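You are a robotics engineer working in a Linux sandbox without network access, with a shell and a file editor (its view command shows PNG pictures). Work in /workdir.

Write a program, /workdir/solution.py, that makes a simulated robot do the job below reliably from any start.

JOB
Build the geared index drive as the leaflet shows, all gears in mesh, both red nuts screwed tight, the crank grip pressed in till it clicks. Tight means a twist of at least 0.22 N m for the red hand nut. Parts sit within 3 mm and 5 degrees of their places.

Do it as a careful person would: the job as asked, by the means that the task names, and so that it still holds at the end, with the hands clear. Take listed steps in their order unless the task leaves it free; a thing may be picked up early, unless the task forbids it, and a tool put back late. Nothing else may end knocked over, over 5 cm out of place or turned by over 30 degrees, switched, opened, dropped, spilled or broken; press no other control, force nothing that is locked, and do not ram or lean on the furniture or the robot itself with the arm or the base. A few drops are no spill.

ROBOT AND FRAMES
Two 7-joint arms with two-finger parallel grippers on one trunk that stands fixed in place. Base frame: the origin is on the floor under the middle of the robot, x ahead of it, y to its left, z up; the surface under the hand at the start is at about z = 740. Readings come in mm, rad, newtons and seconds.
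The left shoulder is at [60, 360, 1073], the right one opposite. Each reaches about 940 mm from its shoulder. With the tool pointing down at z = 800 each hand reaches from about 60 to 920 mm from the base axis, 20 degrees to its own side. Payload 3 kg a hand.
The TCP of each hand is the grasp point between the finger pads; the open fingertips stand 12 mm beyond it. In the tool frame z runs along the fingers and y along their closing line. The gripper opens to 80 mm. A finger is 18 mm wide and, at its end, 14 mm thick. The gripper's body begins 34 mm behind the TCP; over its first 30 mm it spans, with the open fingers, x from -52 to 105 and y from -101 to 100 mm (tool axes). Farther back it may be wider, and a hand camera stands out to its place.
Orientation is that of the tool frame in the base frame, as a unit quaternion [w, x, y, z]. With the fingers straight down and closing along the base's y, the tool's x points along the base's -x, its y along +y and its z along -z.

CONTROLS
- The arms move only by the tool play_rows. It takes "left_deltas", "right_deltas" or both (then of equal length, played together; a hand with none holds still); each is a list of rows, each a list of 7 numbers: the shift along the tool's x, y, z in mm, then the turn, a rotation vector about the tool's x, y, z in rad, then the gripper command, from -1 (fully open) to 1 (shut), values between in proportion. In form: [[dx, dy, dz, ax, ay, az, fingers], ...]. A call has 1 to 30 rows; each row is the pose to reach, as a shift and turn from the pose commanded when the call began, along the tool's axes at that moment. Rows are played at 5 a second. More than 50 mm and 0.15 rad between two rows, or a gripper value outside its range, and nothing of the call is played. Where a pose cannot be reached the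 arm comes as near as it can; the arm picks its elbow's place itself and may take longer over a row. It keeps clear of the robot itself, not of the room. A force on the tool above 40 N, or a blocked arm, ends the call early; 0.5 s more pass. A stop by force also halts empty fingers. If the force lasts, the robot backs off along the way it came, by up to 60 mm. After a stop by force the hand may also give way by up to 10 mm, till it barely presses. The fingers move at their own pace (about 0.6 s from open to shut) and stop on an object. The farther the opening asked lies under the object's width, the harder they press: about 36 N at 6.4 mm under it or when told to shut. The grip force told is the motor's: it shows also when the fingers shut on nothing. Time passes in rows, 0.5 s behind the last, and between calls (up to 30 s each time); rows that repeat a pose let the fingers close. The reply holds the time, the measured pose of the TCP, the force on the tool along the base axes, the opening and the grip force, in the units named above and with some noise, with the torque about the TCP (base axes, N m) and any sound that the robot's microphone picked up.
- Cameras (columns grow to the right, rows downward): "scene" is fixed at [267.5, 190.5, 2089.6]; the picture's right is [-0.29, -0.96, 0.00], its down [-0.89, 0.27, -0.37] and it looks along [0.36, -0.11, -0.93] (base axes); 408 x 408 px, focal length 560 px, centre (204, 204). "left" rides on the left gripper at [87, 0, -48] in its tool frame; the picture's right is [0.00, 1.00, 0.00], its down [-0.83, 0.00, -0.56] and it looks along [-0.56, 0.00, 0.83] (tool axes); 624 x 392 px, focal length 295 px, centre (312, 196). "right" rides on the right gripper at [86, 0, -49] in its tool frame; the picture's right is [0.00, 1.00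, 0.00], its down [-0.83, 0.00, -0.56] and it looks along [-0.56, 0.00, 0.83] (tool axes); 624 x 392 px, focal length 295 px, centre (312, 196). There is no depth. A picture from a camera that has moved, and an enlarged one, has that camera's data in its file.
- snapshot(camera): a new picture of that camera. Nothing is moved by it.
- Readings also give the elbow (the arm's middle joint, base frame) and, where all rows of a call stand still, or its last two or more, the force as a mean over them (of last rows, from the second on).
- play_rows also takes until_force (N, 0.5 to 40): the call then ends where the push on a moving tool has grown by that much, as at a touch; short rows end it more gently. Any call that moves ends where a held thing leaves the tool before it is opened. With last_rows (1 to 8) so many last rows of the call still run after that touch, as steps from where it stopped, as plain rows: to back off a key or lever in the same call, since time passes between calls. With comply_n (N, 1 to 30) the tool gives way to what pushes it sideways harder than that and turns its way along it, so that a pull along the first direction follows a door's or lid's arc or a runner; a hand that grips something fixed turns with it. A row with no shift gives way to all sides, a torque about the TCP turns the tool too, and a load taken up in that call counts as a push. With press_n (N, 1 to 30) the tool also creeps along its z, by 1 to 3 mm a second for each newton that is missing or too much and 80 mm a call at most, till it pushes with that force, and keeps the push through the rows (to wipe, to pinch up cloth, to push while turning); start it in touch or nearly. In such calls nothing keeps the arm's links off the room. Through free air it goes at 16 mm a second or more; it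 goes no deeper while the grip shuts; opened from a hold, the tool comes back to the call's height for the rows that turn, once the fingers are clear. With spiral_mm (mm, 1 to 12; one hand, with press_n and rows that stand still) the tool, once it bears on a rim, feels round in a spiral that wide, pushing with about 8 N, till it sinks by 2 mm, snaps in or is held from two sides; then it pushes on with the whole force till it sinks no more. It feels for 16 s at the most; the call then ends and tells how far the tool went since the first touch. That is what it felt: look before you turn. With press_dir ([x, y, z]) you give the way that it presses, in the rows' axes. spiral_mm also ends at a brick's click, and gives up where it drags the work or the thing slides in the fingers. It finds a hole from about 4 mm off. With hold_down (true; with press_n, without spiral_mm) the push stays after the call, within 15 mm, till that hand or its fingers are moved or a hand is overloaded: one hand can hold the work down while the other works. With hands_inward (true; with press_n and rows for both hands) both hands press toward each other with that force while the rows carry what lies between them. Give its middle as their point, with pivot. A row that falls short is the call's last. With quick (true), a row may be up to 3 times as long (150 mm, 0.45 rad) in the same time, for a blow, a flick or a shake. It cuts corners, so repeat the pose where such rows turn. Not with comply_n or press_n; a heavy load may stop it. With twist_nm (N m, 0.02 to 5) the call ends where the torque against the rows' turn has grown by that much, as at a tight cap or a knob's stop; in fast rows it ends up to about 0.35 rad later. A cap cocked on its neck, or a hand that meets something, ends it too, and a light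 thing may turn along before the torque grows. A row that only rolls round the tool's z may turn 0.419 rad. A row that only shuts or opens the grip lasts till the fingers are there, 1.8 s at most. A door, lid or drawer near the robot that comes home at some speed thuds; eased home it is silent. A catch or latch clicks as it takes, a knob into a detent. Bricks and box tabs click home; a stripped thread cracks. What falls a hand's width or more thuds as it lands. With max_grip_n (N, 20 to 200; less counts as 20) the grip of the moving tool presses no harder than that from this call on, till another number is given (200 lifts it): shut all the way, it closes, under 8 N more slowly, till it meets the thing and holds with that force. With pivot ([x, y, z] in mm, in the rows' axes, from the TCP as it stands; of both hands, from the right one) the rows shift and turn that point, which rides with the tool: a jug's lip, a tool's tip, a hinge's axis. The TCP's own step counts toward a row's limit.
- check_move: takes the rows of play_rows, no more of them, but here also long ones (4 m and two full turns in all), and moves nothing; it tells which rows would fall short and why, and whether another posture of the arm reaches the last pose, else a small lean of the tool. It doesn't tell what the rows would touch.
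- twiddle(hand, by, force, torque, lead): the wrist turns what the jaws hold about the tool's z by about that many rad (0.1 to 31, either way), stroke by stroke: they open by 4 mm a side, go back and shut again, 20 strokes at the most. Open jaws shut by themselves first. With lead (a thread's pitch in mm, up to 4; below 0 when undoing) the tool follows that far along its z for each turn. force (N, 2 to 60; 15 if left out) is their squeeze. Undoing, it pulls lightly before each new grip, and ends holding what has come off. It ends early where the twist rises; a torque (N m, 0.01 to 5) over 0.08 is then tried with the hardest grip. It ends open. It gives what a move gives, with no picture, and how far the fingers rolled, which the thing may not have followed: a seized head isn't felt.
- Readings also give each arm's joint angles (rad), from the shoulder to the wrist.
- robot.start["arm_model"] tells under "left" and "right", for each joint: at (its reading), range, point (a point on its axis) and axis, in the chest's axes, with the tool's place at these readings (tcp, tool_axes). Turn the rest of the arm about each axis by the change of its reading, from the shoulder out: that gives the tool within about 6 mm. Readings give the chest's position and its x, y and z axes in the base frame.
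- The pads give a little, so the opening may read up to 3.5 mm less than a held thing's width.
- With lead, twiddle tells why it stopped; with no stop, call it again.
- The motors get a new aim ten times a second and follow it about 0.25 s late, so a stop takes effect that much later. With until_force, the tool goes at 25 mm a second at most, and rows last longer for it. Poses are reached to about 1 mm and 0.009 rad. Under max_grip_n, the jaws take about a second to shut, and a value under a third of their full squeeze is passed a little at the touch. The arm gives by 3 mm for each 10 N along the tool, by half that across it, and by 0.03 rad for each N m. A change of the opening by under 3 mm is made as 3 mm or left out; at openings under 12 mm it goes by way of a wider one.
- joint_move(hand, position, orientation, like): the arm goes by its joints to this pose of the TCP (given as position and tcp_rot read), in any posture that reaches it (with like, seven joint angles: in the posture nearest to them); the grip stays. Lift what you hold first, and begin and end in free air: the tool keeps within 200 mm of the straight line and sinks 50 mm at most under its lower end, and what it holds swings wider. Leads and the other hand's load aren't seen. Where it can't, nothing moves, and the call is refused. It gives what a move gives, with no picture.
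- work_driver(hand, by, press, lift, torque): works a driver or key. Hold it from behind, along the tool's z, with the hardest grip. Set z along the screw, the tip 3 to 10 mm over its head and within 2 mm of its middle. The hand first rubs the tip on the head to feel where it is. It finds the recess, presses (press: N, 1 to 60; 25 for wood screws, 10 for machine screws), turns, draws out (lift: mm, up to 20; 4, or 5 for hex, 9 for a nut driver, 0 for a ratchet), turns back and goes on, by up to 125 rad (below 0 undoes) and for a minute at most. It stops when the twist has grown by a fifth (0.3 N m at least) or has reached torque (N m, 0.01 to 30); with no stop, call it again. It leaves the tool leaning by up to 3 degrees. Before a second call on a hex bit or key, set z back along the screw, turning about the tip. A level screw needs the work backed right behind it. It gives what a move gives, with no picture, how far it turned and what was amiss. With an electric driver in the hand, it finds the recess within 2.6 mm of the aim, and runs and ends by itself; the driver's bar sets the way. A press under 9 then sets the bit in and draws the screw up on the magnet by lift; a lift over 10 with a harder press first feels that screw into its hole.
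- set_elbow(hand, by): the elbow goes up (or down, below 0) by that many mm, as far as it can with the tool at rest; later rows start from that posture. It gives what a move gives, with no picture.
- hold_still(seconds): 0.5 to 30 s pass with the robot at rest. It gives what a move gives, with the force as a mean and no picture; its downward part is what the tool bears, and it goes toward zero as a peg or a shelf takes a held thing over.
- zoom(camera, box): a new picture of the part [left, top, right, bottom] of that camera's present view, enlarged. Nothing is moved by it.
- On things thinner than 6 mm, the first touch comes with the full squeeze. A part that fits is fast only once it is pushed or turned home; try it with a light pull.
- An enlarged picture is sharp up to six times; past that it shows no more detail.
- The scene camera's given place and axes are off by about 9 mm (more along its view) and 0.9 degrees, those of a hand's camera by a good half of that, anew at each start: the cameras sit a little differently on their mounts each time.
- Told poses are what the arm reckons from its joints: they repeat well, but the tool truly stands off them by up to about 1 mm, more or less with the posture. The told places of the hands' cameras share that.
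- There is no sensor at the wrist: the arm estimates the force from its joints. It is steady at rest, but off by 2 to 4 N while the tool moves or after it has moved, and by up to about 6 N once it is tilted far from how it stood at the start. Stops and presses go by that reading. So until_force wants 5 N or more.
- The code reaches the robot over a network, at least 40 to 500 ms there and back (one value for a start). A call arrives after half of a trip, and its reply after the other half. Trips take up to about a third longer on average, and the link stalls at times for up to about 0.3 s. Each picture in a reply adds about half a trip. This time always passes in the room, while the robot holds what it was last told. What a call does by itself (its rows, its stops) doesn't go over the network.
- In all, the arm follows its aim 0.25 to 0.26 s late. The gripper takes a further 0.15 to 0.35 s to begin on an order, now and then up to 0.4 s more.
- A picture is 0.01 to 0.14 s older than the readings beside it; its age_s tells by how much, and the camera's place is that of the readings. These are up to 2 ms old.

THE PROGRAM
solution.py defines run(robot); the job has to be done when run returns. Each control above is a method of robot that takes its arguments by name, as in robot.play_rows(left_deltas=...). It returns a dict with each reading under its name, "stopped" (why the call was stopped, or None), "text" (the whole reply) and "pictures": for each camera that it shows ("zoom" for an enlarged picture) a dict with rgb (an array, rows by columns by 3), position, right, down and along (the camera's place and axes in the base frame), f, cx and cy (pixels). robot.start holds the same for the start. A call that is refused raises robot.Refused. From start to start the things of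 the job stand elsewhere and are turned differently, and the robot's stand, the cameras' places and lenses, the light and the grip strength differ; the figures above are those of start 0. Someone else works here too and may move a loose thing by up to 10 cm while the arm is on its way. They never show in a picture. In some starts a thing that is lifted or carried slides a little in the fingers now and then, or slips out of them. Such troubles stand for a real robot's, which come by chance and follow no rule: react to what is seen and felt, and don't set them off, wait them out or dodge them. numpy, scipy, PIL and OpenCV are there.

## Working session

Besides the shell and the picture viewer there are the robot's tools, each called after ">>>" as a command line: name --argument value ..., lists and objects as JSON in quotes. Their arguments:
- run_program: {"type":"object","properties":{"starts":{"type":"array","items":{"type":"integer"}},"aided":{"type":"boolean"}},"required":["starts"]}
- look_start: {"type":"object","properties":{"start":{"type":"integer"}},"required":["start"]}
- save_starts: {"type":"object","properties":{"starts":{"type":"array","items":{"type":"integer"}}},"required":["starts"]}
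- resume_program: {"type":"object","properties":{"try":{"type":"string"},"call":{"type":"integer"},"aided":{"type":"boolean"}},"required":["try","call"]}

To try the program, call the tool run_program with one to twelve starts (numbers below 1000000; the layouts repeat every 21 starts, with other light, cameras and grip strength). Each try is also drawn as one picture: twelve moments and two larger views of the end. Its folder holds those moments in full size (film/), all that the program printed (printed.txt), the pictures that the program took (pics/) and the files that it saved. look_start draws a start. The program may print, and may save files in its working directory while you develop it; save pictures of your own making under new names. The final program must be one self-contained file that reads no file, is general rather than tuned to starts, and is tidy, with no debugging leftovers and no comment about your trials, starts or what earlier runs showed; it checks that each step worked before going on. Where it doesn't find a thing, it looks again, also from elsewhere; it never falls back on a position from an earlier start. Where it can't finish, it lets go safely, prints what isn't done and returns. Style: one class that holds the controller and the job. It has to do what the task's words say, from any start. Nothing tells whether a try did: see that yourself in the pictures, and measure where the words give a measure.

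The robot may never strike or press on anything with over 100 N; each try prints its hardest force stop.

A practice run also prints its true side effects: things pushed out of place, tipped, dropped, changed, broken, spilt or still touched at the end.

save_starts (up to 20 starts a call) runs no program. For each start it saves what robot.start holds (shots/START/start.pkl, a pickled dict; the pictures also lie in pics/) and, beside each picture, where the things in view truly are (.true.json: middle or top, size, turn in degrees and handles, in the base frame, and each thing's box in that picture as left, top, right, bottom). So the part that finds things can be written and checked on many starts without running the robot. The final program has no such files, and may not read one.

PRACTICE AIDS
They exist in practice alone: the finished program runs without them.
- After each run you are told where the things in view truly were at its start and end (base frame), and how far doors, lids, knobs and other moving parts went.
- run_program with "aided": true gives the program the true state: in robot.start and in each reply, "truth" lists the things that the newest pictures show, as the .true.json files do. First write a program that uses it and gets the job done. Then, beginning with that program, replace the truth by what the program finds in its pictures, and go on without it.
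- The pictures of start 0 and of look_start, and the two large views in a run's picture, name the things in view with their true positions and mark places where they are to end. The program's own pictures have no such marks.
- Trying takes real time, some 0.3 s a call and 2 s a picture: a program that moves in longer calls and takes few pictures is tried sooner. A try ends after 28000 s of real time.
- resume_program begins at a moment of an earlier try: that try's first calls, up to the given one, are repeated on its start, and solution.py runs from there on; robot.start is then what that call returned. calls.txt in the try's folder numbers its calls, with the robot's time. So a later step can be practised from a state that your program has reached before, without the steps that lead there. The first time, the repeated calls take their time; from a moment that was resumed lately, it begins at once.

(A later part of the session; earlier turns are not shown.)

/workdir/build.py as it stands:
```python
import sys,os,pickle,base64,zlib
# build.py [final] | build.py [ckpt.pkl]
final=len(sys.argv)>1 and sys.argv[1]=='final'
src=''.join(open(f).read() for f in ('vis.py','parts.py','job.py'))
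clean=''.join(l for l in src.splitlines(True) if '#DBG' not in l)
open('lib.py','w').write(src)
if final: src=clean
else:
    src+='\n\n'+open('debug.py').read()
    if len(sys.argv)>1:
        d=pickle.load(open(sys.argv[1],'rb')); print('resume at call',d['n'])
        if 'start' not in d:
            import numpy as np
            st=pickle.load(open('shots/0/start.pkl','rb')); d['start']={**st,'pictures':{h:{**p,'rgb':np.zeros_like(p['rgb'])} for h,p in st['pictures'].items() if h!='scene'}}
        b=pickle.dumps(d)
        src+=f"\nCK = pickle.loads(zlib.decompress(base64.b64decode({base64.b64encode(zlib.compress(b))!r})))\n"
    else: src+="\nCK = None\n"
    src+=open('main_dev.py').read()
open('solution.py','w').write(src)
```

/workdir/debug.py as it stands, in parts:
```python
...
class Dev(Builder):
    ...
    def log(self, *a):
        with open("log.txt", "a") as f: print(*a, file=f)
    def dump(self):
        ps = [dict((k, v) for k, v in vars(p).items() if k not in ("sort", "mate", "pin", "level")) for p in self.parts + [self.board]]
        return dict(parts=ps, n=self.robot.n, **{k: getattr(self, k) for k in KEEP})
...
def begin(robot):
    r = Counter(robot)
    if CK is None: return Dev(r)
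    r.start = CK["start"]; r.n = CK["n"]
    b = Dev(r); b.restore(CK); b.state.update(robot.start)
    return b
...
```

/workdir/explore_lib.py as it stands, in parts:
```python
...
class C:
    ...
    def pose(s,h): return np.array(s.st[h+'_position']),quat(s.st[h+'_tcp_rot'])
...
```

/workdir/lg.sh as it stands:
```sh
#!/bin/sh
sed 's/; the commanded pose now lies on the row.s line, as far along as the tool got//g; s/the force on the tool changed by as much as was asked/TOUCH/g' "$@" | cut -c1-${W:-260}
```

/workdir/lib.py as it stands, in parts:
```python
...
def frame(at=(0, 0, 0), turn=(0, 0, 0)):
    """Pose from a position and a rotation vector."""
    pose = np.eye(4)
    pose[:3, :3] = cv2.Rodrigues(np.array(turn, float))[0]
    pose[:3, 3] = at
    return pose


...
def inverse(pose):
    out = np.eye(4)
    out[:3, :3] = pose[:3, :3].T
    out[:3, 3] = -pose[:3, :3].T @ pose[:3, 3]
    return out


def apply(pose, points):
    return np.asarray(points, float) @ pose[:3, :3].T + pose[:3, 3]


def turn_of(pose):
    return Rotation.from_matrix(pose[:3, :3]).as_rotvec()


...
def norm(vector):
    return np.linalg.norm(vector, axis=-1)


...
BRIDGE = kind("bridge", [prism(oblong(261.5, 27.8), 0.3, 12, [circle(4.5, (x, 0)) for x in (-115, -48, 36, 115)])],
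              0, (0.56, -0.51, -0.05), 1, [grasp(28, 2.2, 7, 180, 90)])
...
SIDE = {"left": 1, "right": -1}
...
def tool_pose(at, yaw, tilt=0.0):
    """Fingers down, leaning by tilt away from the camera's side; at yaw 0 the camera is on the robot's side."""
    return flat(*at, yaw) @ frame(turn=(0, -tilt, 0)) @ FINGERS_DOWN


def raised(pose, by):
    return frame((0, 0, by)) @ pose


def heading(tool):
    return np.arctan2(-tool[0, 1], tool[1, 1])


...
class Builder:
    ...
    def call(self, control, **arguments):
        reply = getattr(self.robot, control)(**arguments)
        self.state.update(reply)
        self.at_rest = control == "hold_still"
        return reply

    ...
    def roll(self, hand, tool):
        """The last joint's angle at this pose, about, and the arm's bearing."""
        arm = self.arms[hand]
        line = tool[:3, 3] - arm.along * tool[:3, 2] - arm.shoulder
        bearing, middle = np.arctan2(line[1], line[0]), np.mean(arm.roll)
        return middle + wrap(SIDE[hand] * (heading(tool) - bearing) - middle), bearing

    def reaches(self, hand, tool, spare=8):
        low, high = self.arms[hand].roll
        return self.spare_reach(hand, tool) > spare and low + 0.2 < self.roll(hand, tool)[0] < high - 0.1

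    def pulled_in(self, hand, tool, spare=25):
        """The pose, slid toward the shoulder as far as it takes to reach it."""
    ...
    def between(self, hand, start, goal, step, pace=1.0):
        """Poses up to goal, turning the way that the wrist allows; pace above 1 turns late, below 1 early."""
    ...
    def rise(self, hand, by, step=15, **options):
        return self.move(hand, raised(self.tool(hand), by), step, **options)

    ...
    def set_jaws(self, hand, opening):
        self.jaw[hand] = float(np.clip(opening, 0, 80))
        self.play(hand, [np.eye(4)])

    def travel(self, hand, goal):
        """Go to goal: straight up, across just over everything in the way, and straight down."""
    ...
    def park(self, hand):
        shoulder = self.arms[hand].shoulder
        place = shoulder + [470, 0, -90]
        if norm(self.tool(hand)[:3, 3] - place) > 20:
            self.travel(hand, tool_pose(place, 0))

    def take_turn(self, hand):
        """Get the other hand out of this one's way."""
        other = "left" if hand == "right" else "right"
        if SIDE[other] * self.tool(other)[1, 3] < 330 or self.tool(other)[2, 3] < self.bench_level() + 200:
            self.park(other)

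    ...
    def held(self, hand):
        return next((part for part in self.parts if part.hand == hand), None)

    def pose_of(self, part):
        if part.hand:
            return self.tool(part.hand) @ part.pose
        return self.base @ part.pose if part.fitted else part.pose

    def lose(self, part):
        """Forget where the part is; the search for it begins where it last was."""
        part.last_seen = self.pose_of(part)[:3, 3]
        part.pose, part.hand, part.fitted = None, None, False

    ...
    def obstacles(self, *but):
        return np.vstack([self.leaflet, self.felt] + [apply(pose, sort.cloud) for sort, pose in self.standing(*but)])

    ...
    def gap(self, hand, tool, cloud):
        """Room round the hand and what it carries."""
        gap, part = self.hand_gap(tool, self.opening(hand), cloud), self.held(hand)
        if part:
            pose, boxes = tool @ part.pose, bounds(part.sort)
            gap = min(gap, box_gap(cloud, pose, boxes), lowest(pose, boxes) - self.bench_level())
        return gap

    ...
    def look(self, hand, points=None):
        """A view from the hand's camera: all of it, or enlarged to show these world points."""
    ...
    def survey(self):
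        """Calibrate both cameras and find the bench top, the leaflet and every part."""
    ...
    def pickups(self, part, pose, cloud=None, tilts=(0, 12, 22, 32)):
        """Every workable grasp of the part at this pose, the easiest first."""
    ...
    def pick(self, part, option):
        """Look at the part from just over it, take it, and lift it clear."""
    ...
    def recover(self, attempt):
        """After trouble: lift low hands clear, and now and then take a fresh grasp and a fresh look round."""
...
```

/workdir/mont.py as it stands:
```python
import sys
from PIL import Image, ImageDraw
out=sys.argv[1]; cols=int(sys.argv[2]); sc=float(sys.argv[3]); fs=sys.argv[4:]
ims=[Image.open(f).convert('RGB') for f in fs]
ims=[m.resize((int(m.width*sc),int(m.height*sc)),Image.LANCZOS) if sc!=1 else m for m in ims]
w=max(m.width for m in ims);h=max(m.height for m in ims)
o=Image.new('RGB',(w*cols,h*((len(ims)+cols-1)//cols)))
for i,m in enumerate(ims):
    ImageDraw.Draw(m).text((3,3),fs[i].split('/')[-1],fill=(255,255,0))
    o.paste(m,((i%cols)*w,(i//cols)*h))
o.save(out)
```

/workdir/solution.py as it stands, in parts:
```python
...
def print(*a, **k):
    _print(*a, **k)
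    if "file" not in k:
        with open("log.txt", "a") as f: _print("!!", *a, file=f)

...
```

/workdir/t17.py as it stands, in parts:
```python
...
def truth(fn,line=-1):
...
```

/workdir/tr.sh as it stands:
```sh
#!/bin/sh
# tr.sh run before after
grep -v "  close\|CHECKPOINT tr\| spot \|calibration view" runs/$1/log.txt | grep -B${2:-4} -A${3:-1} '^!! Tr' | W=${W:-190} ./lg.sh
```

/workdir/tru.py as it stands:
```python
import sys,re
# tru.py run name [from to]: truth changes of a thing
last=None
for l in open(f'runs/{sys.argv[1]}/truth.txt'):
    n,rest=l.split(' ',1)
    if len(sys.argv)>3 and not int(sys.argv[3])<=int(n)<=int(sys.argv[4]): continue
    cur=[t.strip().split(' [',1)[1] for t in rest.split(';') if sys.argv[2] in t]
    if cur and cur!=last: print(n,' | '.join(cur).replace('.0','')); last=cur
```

```bash
cd /workdir && for s in 24 27 29; do echo "=== $s"; ./tr.sh 017_start$s 7 1 | grep -v "^--" | head -64 | cut -c1-210; done; python3 tru.py 017_start24 "red hand" | tail -8
```

```text
=== 24
[211 360s] o022 hold crank gear 0.73 <687.5 149.6 820.0 yaw 105.1 lean 0.2> moved [-0.05 -0.43 -0.27] [0.15 0.21 0.11] width 17.30
[215 369s]  lined up [-0.22  0.34 37.81] [-0.16  0.14 -0.09] short 0
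[217 375s]  lowered [-0.02  0.34  0.61] [-2.1, -0.5, 4.9] [-0.02, -0.16, -0.1]
[221 380s] o023 fitted crank gear 0.85 <687.0 150.4 767.4 yaw 105.3 lean 0.0> local <-81.4 -42.5 8.8 yaw -164.7 lean 0.0>
[221 380s]  CHECKPOINT ck05 real 748s
[221 380s]  ferry pinion 1.75 right 0 8.24
[225 386s] o024 relocate pinion 0.00 <682.2 -320.1 740.8 yaw 83.2 lean 0.0>
!! Trouble: the pinion isn't where it was seen
[229 393s]  ferry pinion 2.06 right 0 5.14
[405 690s]  lowered [ 0.07 -0.18 -0.35] [0.0, -1.8, 2.4] [0.17, -0.05, -0.01]
[409 695s] o051 fitted bridge 0.92 <749.2 66.1 803.7 yaw -90.0 lean 0.0> local <3.1 20.0 44.8 yaw -0.0 lean 0.0>
[409 695s]  CHECKPOINT ck10 real 1201s
[409 695s]  ferry nut 23.47 right -32 147.23
[413 706s] o052 relocate nut 0.77 <862.2 -96.3 740.1 yaw 26.6 lean 0.0>
[418 714s]  gripped 30.20 31.60 [-1.1, 0.0, 3.5]
[419 716s]  rest <574.2 89.2 740.8 yaw -135.0 lean 0.0>
!! Trouble: no clear way for the hand
[424 726s] o053 base 0.78 0.71 <728.0 69.3 758.0 yaw -90.0 lean 0.0>
[439 785s]  twiddled <734.6 174.8 853.9 yaw -78.0 lean 148.6> 18.73 0.00 [-0.5, -0.5, 3.3] [0.1, 0.23, 0.18]
   <440 twiddle> the jaws are shut, and hold nothing ['fingers rolled: 0.0', 'strokes: 0', 'stopped: the jaws are shut, and hold nothing']
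[440 787s]  twiddled <734.6 174.8 853.9 yaw -78.0 lean 148.6> 18.73 0.00 [-0.6, -0.5, 3.3] [0.12, 0.25, 0.19]
   <441 twiddle> the jaws are shut, and hold nothing ['fingers rolled: 0.0', 'strokes: 0', 'stopped: the jaws are shut, and hold nothing']
[441 789s]  twiddled <734.6 174.8 853.9 yaw -78.0 lean 148.6> 18.73 0.00 [-0.6, -0.5, 3.3] [0.09, 0.26, 0.17]
   <442 twiddle> the jaws are shut, and hold nothing ['fingers rolled: 0.0', 'strokes: 0', 'stopped: the jaws are shut, and hold nothing']
[442 792s]  twiddled <734.6 174.8 853.9 yaw -78.0 lean 148.6> 18.73 0.00 [-0.7, -0.4, 3.3] [0.11, 0.24, 0.18]
!! Trouble: the nut didn't get tight
[470 834s]  ferry nut 1.10 right 0 -32.91
[473 868s] o055 relocate nut 0.79 <779.9 -158.0 739.7 yaw 28.3 lean 0.0>
[478 877s]  gripped 30.20 32.40 [-1.2, -0.4, 1.8]
[479 878s]  rest <573.0 89.3 740.0 yaw 105.0 lean 0.0>
[482 885s] o056 hold nut 0.73 <572.4 89.6 768.6 yaw 105.0 lean 0.2> moved [-0.49  0.35 -0.04] [-0.02  0.5  -0.25] width 30.20
[486 892s]  direct nut 0.99 left 0 -15.11
[490 900s] o057 relocate nut 0.85 <573.2 88.4 740.0 yaw 104.1 lean 0.0>
[495 908s]  gripped 30.20 32.00 [0.4, 0.0, 4.3]
!! Trouble: the base doesn't show clearly
!! Trouble: the base doesn't show clearly
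[506 922s]  rest <573.0 89.3 740.0 yaw 90.0 lean 0.0>
[510 926s] o058 hold nut 0.73 <574.0 87.5 765.7 yaw 90.0 lean 1.0> moved [-1.46 -0.19  4.4 ] [-0.87 -0.33 -0.22] width 30.10
[514 935s]  direct nut 0.81 left 0 -30.09
[517 938s] o059 relocate nut 0.87 <571.9 89.6 740.0 yaw 89.1 lean 0.0>
[522 946s]  gripped 30.40 32.00 [-1.5, -0.8, 0.9]
!! Trouble: the base doesn't show clearly
!! Trouble: the base doesn't show clearly
[543 985s]  rest <573.0 89.3 740.0 yaw 90.0 lean 0.0>
[546 989s] o060 hold nut 0.75 <573.6 88.5 770.3 yaw 90.2 lean 0.5> moved [-0.05  0.06 -0.2 ] [0.04 0.57 0.01] width 30.20
[550 995s]  direct nut 0.81 left 0 -30.35
[554 1000s] o061 relocate nut 0.85 <572.8 89.1 740.0 yaw 89.5 lean 0.0>
[559 1008s]  gripped 30.40 31.90 [-2.3, 0.1, 1.8]
!! Trouble: the base doesn't show clearly
[564 1014s]  rest <573.0 89.3 740.0 yaw 90.0 lean 0.0>
=== 27
[337 481s]  rest <574.0 9.3 739.9 yaw 149.9 lean 0.0>
[341 489s] o042 hold crank arm 0.81 <573.9 9.6 769.6 yaw 149.7 lean 0.2> moved [-0.29 -0.12  0.07] [0.05 0.12 0.32] width 31.00
[345 494s]  slide left <893.4 241.8 766.6 yaw 5.3 lean 156.0> to <837.8 276.8 740.0 yaw -74.7 lean 0.0>
[349 504s] o043 relocate bridge 0.92 <895.9 156.5 739.7 yaw -85.3 lean 0.0>
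   <351 play_rows> stopped in row 7 (left hand): TOUCH []
[352 514s]  slid <819.7 358.3 764.5 yaw 15.6 lean 155.3> [1.0, -2.7, 8.0]
[355 517s] o044 relocate bridge 0.05 <838.1 274.9 739.9 yaw -73.9 lean 0.0>
!! Trouble: the bridge isn't where it was seen
[360 526s]  slide left <859.2 253.8 765.9 yaw 11.3 lean 164.0> to <833.9 292.7 739.9 yaw -73.7 lean 0.0>
[364 539s] o045 relocate bridge 0.94 <853.7 252.1 739.7 yaw -78.7 lean 0.0>
   <366 play_rows> stopped in row 7 (left hand): TOUCH []
[367 549s]  slid <840.3 292.6 766.1 yaw 16.0 lean 163.6> [-0.4, -5.2, 11.0]
[370 552s] o046 relocate bridge 0.12 <835.6 293.1 739.9 yaw -75.7 lean 0.0>
!! Trouble: the bridge isn't where it was seen
[396 583s]  direct bridge 10.36 left 0 -78.17
[405 626s]  gripped 27.30 32.80 [-0.4, -2.7, 1.9]
[411 632s] o048 base 0.75 0.71 <728.8 69.6 758.1 yaw -90.2 lean 0.0>
[414 636s] o049 hold bridge 0.77 <748.9 65.0 850.8 yaw -90.3 lean 0.1> moved [-1.27  0.15  0.5 ] [0.02 0.15 0.16] width 27.30
[418 639s]  lined up [-0.13  0.22 28.7 ] [ 0.2   0.08 -0.21] short 0
[420 643s]  lowered [ 0.57 -0.28 -0.5 ] [-2.7, -0.7, 2.8] [0.21, -0.31, -0.02]
[424 647s] o050 fitted bridge 0.79 <748.9 66.6 802.5 yaw -90.3 lean 0.0> local <2.9 20.1 44.4 yaw -0.1 lean 0.0>
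[424 647s]  CHECKPOINT ck10 real 1185s
!! Trouble: the nut can't be taken where it lies
!! Trouble: the nut can't be taken where it lies
!! Trouble: the nut can't be taken where it lies
!! Trouble: the nut can't be taken where it lies
!! Trouble: the nut can't be taken where it lies
[474 726s]  ferry nut 22.06 right -32 173.59
[478 756s] o051 relocate nut 0.90 <887.9 -95.3 740.0 yaw 51.8 lean 0.0>
[483 762s]  gripped 30.20 33.20 [1.2, -1.2, 0.5]
[484 764s]  rest <573.8 89.6 740.1 yaw -135.2 lean 0.0>
!! Trouble: no clear way for the hand
[485 769s]  rest <573.8 89.6 740.1 yaw -135.2 lean 0.0>
!! Trouble: no clear way for the hand
[485 769s]  rest <573.8 89.6 740.1 yaw -135.2 lean 0.0>
!! Trouble: no clear way for the hand
[486 774s]  rest <573.8 89.6 740.1 yaw -135.2 lean 0.0>
!! Trouble: no clear way for the hand
[487 777s]  rest <573.8 89.6 740.1 yaw -135.2 lean 0.0>
!! Trouble: no clear way for the hand
!! Not done: nut, nut, crank arm, crank grip
=== 29
[443 872s]  twiddled <748.8 -48.4 835.2 yaw 89.0 lean 179.7> 3.15 47.70 [-0.6, 1.3, -0.4] [-0.21, 0.13, 0.03]
   <444 twiddle> None ['fingers rolled: 15.708', 'strokes: 6']
[444 938s]  twiddled <749.2 -48.0 832.6 yaw 88.4 lean 179.3> 0.55 47.40 [-0.6, -0.2, -0.5] [0.07, -0.16, 0.03]
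   <445 twiddle> the twist at the wrist rose to the torque asked for ['fingers rolled: 4.363', 'strokes: 4', 'stopped: the twist at the wrist rose to the torque asked for']
[445 975s]  twiddled <749.2 -47.9 831.6 yaw -115.4 lean 179.3> -0.45 47.40 [0.1, -0.1, -0.4] [-0.19, 0.24, 0.04]
[449 979s] o056 fitted nut 0.80 <750.1 -47.4 815.4 yaw 64.5 lean 0.0> local <118.2 19.2 56.3 yaw 154.2 lean 0.0>
[449 979s]  CHECKPOINT ck12 real 2076s
!! Trouble: the crank arm can't be taken where it lies
!! Trouble: the crank arm can't be taken where it lies
[475 1011s]  ferry crank arm 24.98 left -32 -159.35
526 750, 183, 831] y106 t0 | 747, 182, 860] y-29 t0
532 750, 183, 831] y106 t0 | 530, 359, 976] y0 t0
535 750, 183, 831] y106 t0 | 530, 360, 976] y0 t0
541 750, 183, 831] y106 t0 | 748, 182, 860] y-29 t0
546 750, 183, 831] y106 t0 | 573, 89, 779] y-29 t0
554 750, 183, 831] y106 t0 | 573, 90, 749] y-30 t0
563 750, 183, 831] y106 t0 | 747, 182, 858] y-30 t0
567 750, 183, 831] y106 t0 | 572, 89, 780] y-30 t0
```

```bash
cd /workdir && python3 mont.py pics/m.png 2 0.8 runs/017_start26/o068*.jpg runs/017_start26/o069*.jpg runs/017_start26/o035*.jpg runs/017_start26/o036*.jpg; grep -v "  close" runs/017_start26/log.txt | sed -n '/CHECKPOINT ck06/,/CHECKPOINT ck07/p' | W=200 ./lg.sh
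```

```text
[298 475s]  CHECKPOINT ck06 real 913s
[298 475s]  direct index gear 4.47 right 12 5.32
[302 483s] o030 relocate index gear 0.93 <843.7 -308.3 740.5 yaw 35.3 lean 0.0>
[307 490s]  gripped 29.30 34.90 [-0.6, -0.2, 1.3]
[312 497s] o031 base 0.89 0.85 <728.6 70.6 758.1 yaw -90.2 lean 0.0>
[312 497s] o032 fitted pinion 0.74 <748.8 115.1 778.1 yaw 88.9 lean 0.0> local <-44.5 20.0 19.9 yaw 179.1 lean 0.0>
[315 500s] o033 hold index gear 0.82 <748.4 32.0 850.3 yaw 36.1 lean 0.1> moved [-0.25  0.18  0.07] [-0.06  0.03 -0.02] width 29.30
[319 504s]  lined up [ 0.04  0.2  33.73] [-0.15  0.03 -0.1 ] short 0
   <321 play_rows> stopped in row 10 (right hand): TOUCH []
[321 509s]  lowered [ 0.44 -0.5  11.93] [-0.3, -0.3, -0.6] [-0.09, 0.06, 0.25]
[322 514s]  eased 0 [ 1.84  0.1  10.43] <748.3 30.7 816.6 yaw -173.7 lean 167.7> [-0.4, -1.9, 4.9]
   <323 play_rows> stopped in row 4 (right hand): TOUCH []
[323 515s]  lowered [ 1.84  0.1  10.23] [-0.2, -0.7, 1.0] [-0.12, 0.08, 0.29]
[324 520s]  eased 1 [2.34 0.5  2.43] <748.8 31.1 808.6 yaw -173.9 lean 167.7> [-1.8, -1.9, 3.8]
[325 520s]  lowered [2.34 0.6  2.33] [-3.3, -2.7, 7.8] [-0.21, 0.01, 0.23]
!! Trouble: the index gear didn't go down
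[326 523s]  CHECKPOINT tr0326 real 1026s
[331 527s] o034 base 0.80 0.83 <729.5 71.4 758.3 yaw -90.0 lean 0.0>
[331 527s] o035 fitted pinion 0.73 <749.6 117.1 778.4 yaw 153.3 lean 0.0> local <-45.6 20.1 20.1 yaw -116.6 lean 0.0>
[335 530s] o036 hold index gear 0.79 <748.3 32.6 848.9 yaw 34.0 lean 2.0> moved [1.89 0.62 1.93] [-1.33  1.03  1.27] width 28.30
[339 541s]  lined up [-0.12  0.33 33.9 ] [ 0.07 -0.02 -0.21] short 0
[341 546s]  lowered [ 0.48 -0.37 -0.1 ] [0.6, -0.9, 1.6] [-0.08, 0.07, 0.31]
[345 550s] o037 fitted index gear 0.91 <749.7 32.2 779.2 yaw 82.3 lean 0.0> local <39.2 20.2 20.9 yaw 172.3 lean 0.0>
[345 550s]  CHECKPOINT ck07 real 1079s
```

View /workdir/pics/m.png

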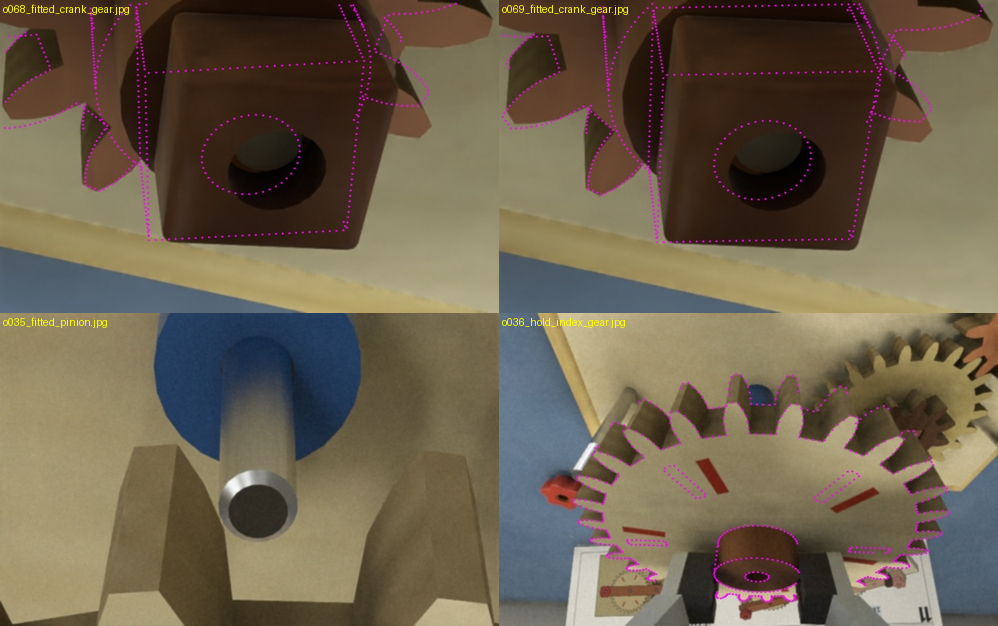

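```bash
cd /workdir
grep " spot nut" runs/017_start22/log.txt | sed -n 4,8p | cut -c1-250; grep -h "slide \|slid \|relocate bridge" runs/017_start2[13489]/log.txt runs/017_start2[56]/log.txt | cut -c1-130; python3 - <<'E'
import pickle,numpy as np
np.set_printoptions(suppress=True,precision=2)
s=pickle.load(open('shots/0/start.pkl','rb'))
m=s['arm_model']['left']
for k,v in m.items(): print(k,np.array(v).tolist())
print(s['arm_model']['right']['axis'],s['arm_model']['right']['range'])
E
grep -l check_move runs/*/solution.py; grep -h -i "check_move" -A2 runs/00*/printed.txt | head
```

```text
[415 695s]  spot nut [(0.75, ([ 800., -211.,  740.])), (0.75, ([ 817., -124.,  740.]))]
[474 787s]  spot nut [(0.75, ([ 817., -124.,  740.]))]
[477 794s]  spot nut [(0.75, ([ 817., -124.,  740.]))]
[480 804s]  spot nut [(0.75, ([ 817., -124.,  740.]))]
[483 812s]  spot nut [(0.75, ([ 817., -124.,  740.]))]
[344 559s]  slide left <865.1 104.8 767.2 yaw -1.4 lean 156.0> to <839.7 319.9 740.6 yaw -81.4 lean 0.0>
[362 593s]  slide left <865.1 104.8 767.2 yaw -1.4 lean 156.0> to <839.7 319.9 740.6 yaw -81.4 lean 0.0>
[366 603s] o045 relocate bridge 0.93 <860.3 21.9 740.6 yaw -91.4 lean 0.0>
[369 614s]  slid <831.2 402.0 767.0 yaw 8.2 lean 155.7> [0.8, -0.7, 8.6]
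[372 617s] o046 relocate bridge 0.90 <839.1 317.9 740.6 yaw -81.5 lean 0.0>
[375 623s] o047 relocate bridge 0.89 <840.0 317.6 740.8 yaw -81.6 lean 0.0>
[357 630s]  slide left <875.7 128.2 766.2 yaw 3.1 lean 156.0> to <837.0 303.1 739.5 yaw -76.9 lean 0.0>
[360 636s] o041 relocate bridge 0.93 <876.6 42.5 739.1 yaw -86.9 lean 0.0>
[363 647s]  slid <822.9 384.4 765.9 yaw 13.2 lean 155.6> [3.7, -5.3, 8.2]
[366 651s] o042 relocate bridge 0.88 <837.8 300.4 739.1 yaw -76.9 lean 0.0>
[369 656s] o043 relocate bridge 0.90 <838.2 300.6 739.3 yaw -77.0 lean 0.0>
[354 598s]  slide left <867.2 167.0 766.8 yaw 8.4 lean 164.0> to <834.4 282.2 740.8 yaw -71.6 lean 0.0>
[372 631s]  slide left <867.2 167.0 766.8 yaw 8.4 lean 164.0> to <834.4 282.2 740.8 yaw -71.6 lean 0.0>
[376 641s] o046 relocate bridge 0.90 <875.7 82.6 740.8 yaw -81.6 lean 0.0>
[379 652s]  slid <814.5 363.5 766.8 yaw 18.3 lean 163.6> [0.3, -1.3, 7.2]
[382 655s] o047 relocate bridge 0.89 <836.7 277.7 740.8 yaw -71.6 lean 0.0>
[385 661s] o048 relocate bridge 0.81 <837.3 277.9 740.9 yaw -71.7 lean 0.0>
[328 530s]  slide left <886.9 95.7 767.1 yaw -9.0 lean 148.0> to <839.4 296.3 740.2 yaw -79.0 lean 0.0>
[331 536s] o041 relocate bridge 0.78 <878.9 57.5 740.1 yaw -98.9 lean 0.0>
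[334 547s]  slid <833.9 333.9 766.9 yaw 10.5 lean 147.6> [1.0, -6.3, 10.2]
[337 550s] o042 relocate bridge 0.81 <839.4 295.4 740.1 yaw -79.5 lean 0.0>
[340 556s] o043 relocate bridge 0.96 <840.4 295.4 740.3 yaw -79.5 lean 0.0>
[331 491s]  slide left <907.2 167.0 767.1 yaw -8.0 lean 140.0> to <836.3 302.7 740.1 yaw -78.0 lean 0.0>
[334 497s] o041 relocate bridge 0.92 <895.2 81.0 740.0 yaw -98.0 lean 0.0>
[337 507s]  slid <820.2 384.4 766.6 yaw 12.0 lean 139.3> [4.7, -3.9, 10.6]
[340 510s] o042 relocate bridge 0.75 <838.8 293.0 739.8 yaw -78.4 lean 0.0>
[343 515s] o043 relocate bridge 0.96 <839.4 293.0 740.0 yaw -78.4 lean 0.0>
[328 519s]  slide left <876.4 108.8 767.1 yaw -5.9 lean 156.0> to <834.3 304.6 740.5 yaw -75.9 lean 0.0>
[346 550s]  slide left <876.4 108.8 767.1 yaw -5.9 lean 156.0> to <834.3 304.6 740.5 yaw -75.9 lean 0.0>
[351 567s] o043 relocate bridge 0.83 <864.4 24.9 740.4 yaw -95.9 lean 0.0>
[354 577s]  slid <817.8 386.5 766.9 yaw 13.8 lean 155.7> [1.4, -0.9, 10.1]
[357 581s] o044 relocate bridge 0.89 <835.7 300.3 740.5 yaw -76.0 lean 0.0>
[360 586s] o045 relocate bridge 0.83 <836.3 300.2 740.8 yaw -76.0 lean 0.0>
[400 624s]  slide left <869.8 120.5 767.5 yaw 0.2 lean 156.0> to <836.8 275.5 740.9 yaw -69.8 lean 0.0>
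[417 652s]  slide left <869.8 120.5 767.5 yaw 0.2 lean 156.0> to <836.8 275.5 740.9 yaw -69.8 lean 0.0>
[421 662s] o048 relocate bridge 0.92 <866.8 36.0 740.7 yaw -89.9 lean 0.0>
[424 672s]  slid <812.9 353.7 767.0 yaw 19.7 lean 155.4> [6.2, -4.0, 7.4]
[427 675s] o049 relocate bridge 0.89 <837.7 272.2 740.6 yaw -70.3 lean 0.0>
[430 680s] o050 relocate bridge 0.92 <838.8 272.8 740.9 yaw -70.3 lean 0.0>
at [0.21799, 0.06266, 0.10542, 1.94342, -0.00698, 1.13621, 0.32638]
range [[-2.86234, 2.86234], [-1.72788, 1.72788], [-2.86234, 2.86234], [0.10472, 3.03687], [-2.86234, 2.86234], [-0.57596, 3.12414], [-3.64774, 2.07694]]
point [[60.0, 360.0, 0.0], [60.0, 360.0, 0.0], [79.3, 355.7, 315.4], [157.4, 329.5, 310.2], [520.4, 207.3, 223.3], [520.4, 207.3, 223.3], [603.7, 179.1, 116.3]]
axis [[0.0, 0.0, -1.0], [0.2162, 0.9763, 0.0], [-0.0611, 0.0135, -0.998], [0.3176, 0.9482, -0.0066], [-0.8591, 0.2907, 0.4213], [0.3204, 0.9473, -0.0003], [0.0003, 0.0002, 1.0]]
slides [False, False, False, False, False, False, False]
tcp [603.7, 179.1, 16.3]
tool_axes [[-1.0, -0.0002, 0.0003], [-0.0002, 1.0, -0.0002], [-0.0003, -0.0002, -1.0]]
[[0.0, 0.0, 1.0], [-0.0961, 0.9954, 0.0], [0.132, 0.0127, 0.9912], [-0.1414, 0.9899, 0.0061], [0.8221, 0.1208, -0.5564], [-0.1454, 0.9894, 0.0], [-0.0006, -0.0001, -1.0]] [[-2.86234, 2.86234], [-1.72788, 1.72788], [-2.86234, 2.86234], [0.10472, 3.03687], [-2.86234, 2.86234], [-0.57596, 3.12414], [-3.64774, 2.07694]]
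runs/003_start0/solution.py
```

```bash
cd /workdir && grep -n -B3 -A8 "check_move" runs/003_start0/solution.py | head -50; head -c 1500 runs/003_start0/printed.txt
```

```text
31-    for (x,y,z,yaw,tilt) in [(840,360,760,0,0),(850,360,760,0,0),(860,360,760,0,0),(900,360,760,0,20),(915,360,760,0,20),(930,360,760,0,30),(940,360,760,0,40),(765,35,800,0,0),(765,-20,820,0,0),(765,-47,820,0,0)]:
32-        p0,R0=c.pose('left'); R=ori(yaw,tilt)
33-        d=R0.T@(np.array([x,y,z])-p0); w=Rot.from_matrix(R0.T@R).as_rotvec()
34:        r=robot.check_move(left_deltas=[[*d,*w,-1]])
35-        print((x,y,z,yaw,tilt),r['text'], [k for k in r if k not in c.st])
36-    for b in ([0,0,312,196],[312,0,624,196],[0,150,312,346],[312,150,624,346]):
37-        c.zoom('left',b)
38-    r=c.go('right',[680,-230,880],ori())
39-    r=robot.snapshot(camera='right')
40-    for b in ([0,0,312,196],[312,0,624,196],[0,150,312,346],[312,150,624,346]):
41-        c.zoom('right',b)
42-    r=c.go('left',[720,360,880],ori())
go left [700, 100, 900] err [-0.1  0.   0.4] [0.    0.002 0.   ] None [] rt 1.08 1.8 [0.295, 0.627, 0.108, 1.618, -0.08, 0.904, 0.433]
clock: 1.8
left_position: [699.9, 100.0, 900.4]
left_tcp_rot: [-0.001, 0.0, 1.0, 0.0]
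left_contact_force: [0.3, 0.5, 0.7]
left_moment: [-0.13, 0.0, -0.03]
left_gripper_width: 80.0
left_finger_force: 0.2
left_joint angles: [0.295, 0.627, 0.108, 1.618, -0.08, 0.904, 0.433]
left_elbow: [298.1, 278.0, 1281.0]
right_position: [630.4, -279.0, 1023.6]
right_tcp_rot: [0.0, 0.0, 1.0, 0.0]
right_contact_force: [0.6, 0.4, 0.6]
right_moment: [-0.03, 0.02, 0.06]
right_gripper_width: 80.0
right_finger_force: 0.0
right_joint angles: [0.096, 0.133, 0.045, 2.028, -0.007, 0.981, 0.145]
right_elbow: [183.1, -343.9, 1375.0]
left joints allow a turn about the tool's z of: [4.538, -2.094]
chest position: [-0.5, -0.1, 1072.9]
chest axes: [[1.0, -0.0001, 0.0003], [0.0001, 1.0, 0.0], [-0.0003, 0.0, 1.0]]
go left [700, 100, 900] err [-0.4  0.2 -0.4] [0. 0. 0.] None [] rt 0.5 2.8 [0.295, 0.625, 0.108, 1.623, -0.08, 0.899, 0.433]
go left [700, 100, 900] err [ 0.4  0.  -0.2] [0. 0. 0.] None [] rt 0.6 3.7 [0.295, 0.627, 0.108, 1.618, -0.08, 0.902, 0.433]
taken dict_keys(['stopped', 'text', 'taken', 'pictures']) 0.9277231693267822
(840, 360, 760, 0, 0) every row is in reach ['every row is in reach']
(850, 360, 760, 0, 0) every row is in reach ['every row is in reach']
(860, 360, 760, 0, 0) every row is in reach ['every row is in reach']
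(900, 360, 760, 0, 20) every row is i
```

```bash
cd /workdir && cat > main_dev.py <<'E'
def pack(w): return dict(image=cv2.imencode('.png', w.image.clip(0,255).round().astype(np.uint8))[1], told=w.told, pose=w.pose, f=w.f, centre=w.centre, size=w.size, tool=w.tool)
NAMES={'short white spacer':'white spacer','tall blue spacer':'blue spacer','walnut pinion':'pinion','marked index gear':'index gear','beech pillar':'pillar','cherry bridge':'bridge','red hand nut':'nut','drive base':'base'}
def run(robot):
    b = begin(robot)
    seed = int(abs(robot.start["left_position"][0] * 10 + robot.start["right_position"][1] * 1000))
    rng = np.random.default_rng(seed)
    try:
        b.survey()
        b.park("right")
        at = np.array([rng.uniform(560, 800), rng.uniform(0, 400), 770])
        b.travel("left", tool_pose(at + [0, 0, 130], 0))
        bearing = b.roll("left", b.tool("left"))[1]
        for tilt in (-65, -50, -30, 35, 50, 65):
            res = []
            for off in range(-180, 180, 30):
                goal = tool_pose(at, bearing + np.radians(off), np.radians(tilt))
                back = inverse(b.tool("left"))
                ps = b.between("left", b.tool("left"), goal, 40)[::-2][::-1][-30:]
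                r = robot.check_move(left_deltas=[[*map(float, (back @ p)[:3, 3]), *map(float, turn_of(back @ p)), -1] for p in ps])
                ok = "every row is in reach" in r["text"]
                res.append(("ok" if ok else "NO") + ("+" if b.reaches("left", goal) else "-"))
                if not ok and b.reaches("left", goal): b.log("   why", tilt, off, r["text"][:260].replace("\n", " "))
            b.log("MAP", at.round(), tilt, " ".join(res))
        order = [p for p in b.parts if p.sort is not BRIDGE]
        order = [order[i] for i in rng.permutation(len(order))]
        k = 0
        for part in order:
            try:
                options = b.pickups(part, part.pose)
                if not options: continue
                o = options[0]
                b.pick(part, o)
                hand = o.hand
                pin = apply(b.base, (*part.pin[:2], 0))
                here = b.pose_of(part)[:3, 3]
                for _ in range(50):
                    t = rng.uniform(0, 1) ** 1.3
                    xy = here[:2] + t * (pin[:2] - here[:2]) + rng.normal(0, 20, 2)
                    tilt = rng.uniform(-20, 45) if part.sort.radius < 40 else 0
                    tool = tool_pose((*xy, 760), heading(b.tool(hand)), np.radians(tilt))
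                    cloud = b.obstacles()
                    while b.gap(hand, tool, cloud) < 16: tool = raised(tool, 10)
                    tool = raised(tool, rng.uniform(0, 60))
                    if b.reaches(hand, tool, 20): break
                b.travel(hand, tool)
                b.lose(part); b.set_jaws(hand, 80)
                b.call("hold_still", seconds=2)
                spot = np.r_[part.last_seen[:2], 760]
                b.rise(hand, max(0, 930 - b.tool(hand)[2, 3]))
                hand = "left" if spot[1] > b.base[1, 3] - 130 else "right"
                b.take_turn(hand)
                views = []; truth = []
                for yaw in (0, 1.1, -1.1):
                    tool = tool_pose((0, 0, 0), yaw)
                    camera = tool @ b.lens[hand] @ b.mount[hand]
                    b.jaw[hand] = 80.0
                    b.travel(hand, b.pulled_in(hand, frame(spot - 260 * camera[:3, 2] - camera[:3, 3]) @ tool))
                    views.append(b.look(hand)); truth.append(b.state.get("truth"))
                    r = robot.snapshot(camera="scene"); truth.append(r.get("truth"))
                pickle.dump(dict(state=b.dump(), views=[pack(v) for v in views], truth=truth, index=[p is part for p in b.parts].index(True), hand=hand), open(f"drop{k:02d}.pkl", "wb"))
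                mine = [t for t in truth[-1] if NAMES.get(t["name"], t["name"]) == part.sort.name]
                b.log("DROP", k, part.sort.name, part.last_seen.round(), [(t["centre"], t["tilt"]) for t in mine])
                for t in mine:
                    if not any(p.pose is not None and norm(p.pose[:2, 3] - t["centre"][:2]) < 8 for p in b.parts):
                        h = np.array(t["size"]) / 2
                        b.felt = np.vstack([b.felt, np.array(list(product((-1, 0, 1), repeat=3))) * [h[:2].max() * .7, h[:2].max() * .7, 0] + [*t["centre"][:2], t["foot_top_z"][1]]])
                k += 1
            except (RuntimeError, robot.Refused) as e:
                b.log("trouble", e)
                for hand in SIDE:
                    if b.held(hand): b.lose(b.held(hand)); b.set_jaws(hand, 80)
                b.recover(1)
    except Exception:
        print(traceback.format_exc())
E
python3 build.py
```

```text
(no output)
```

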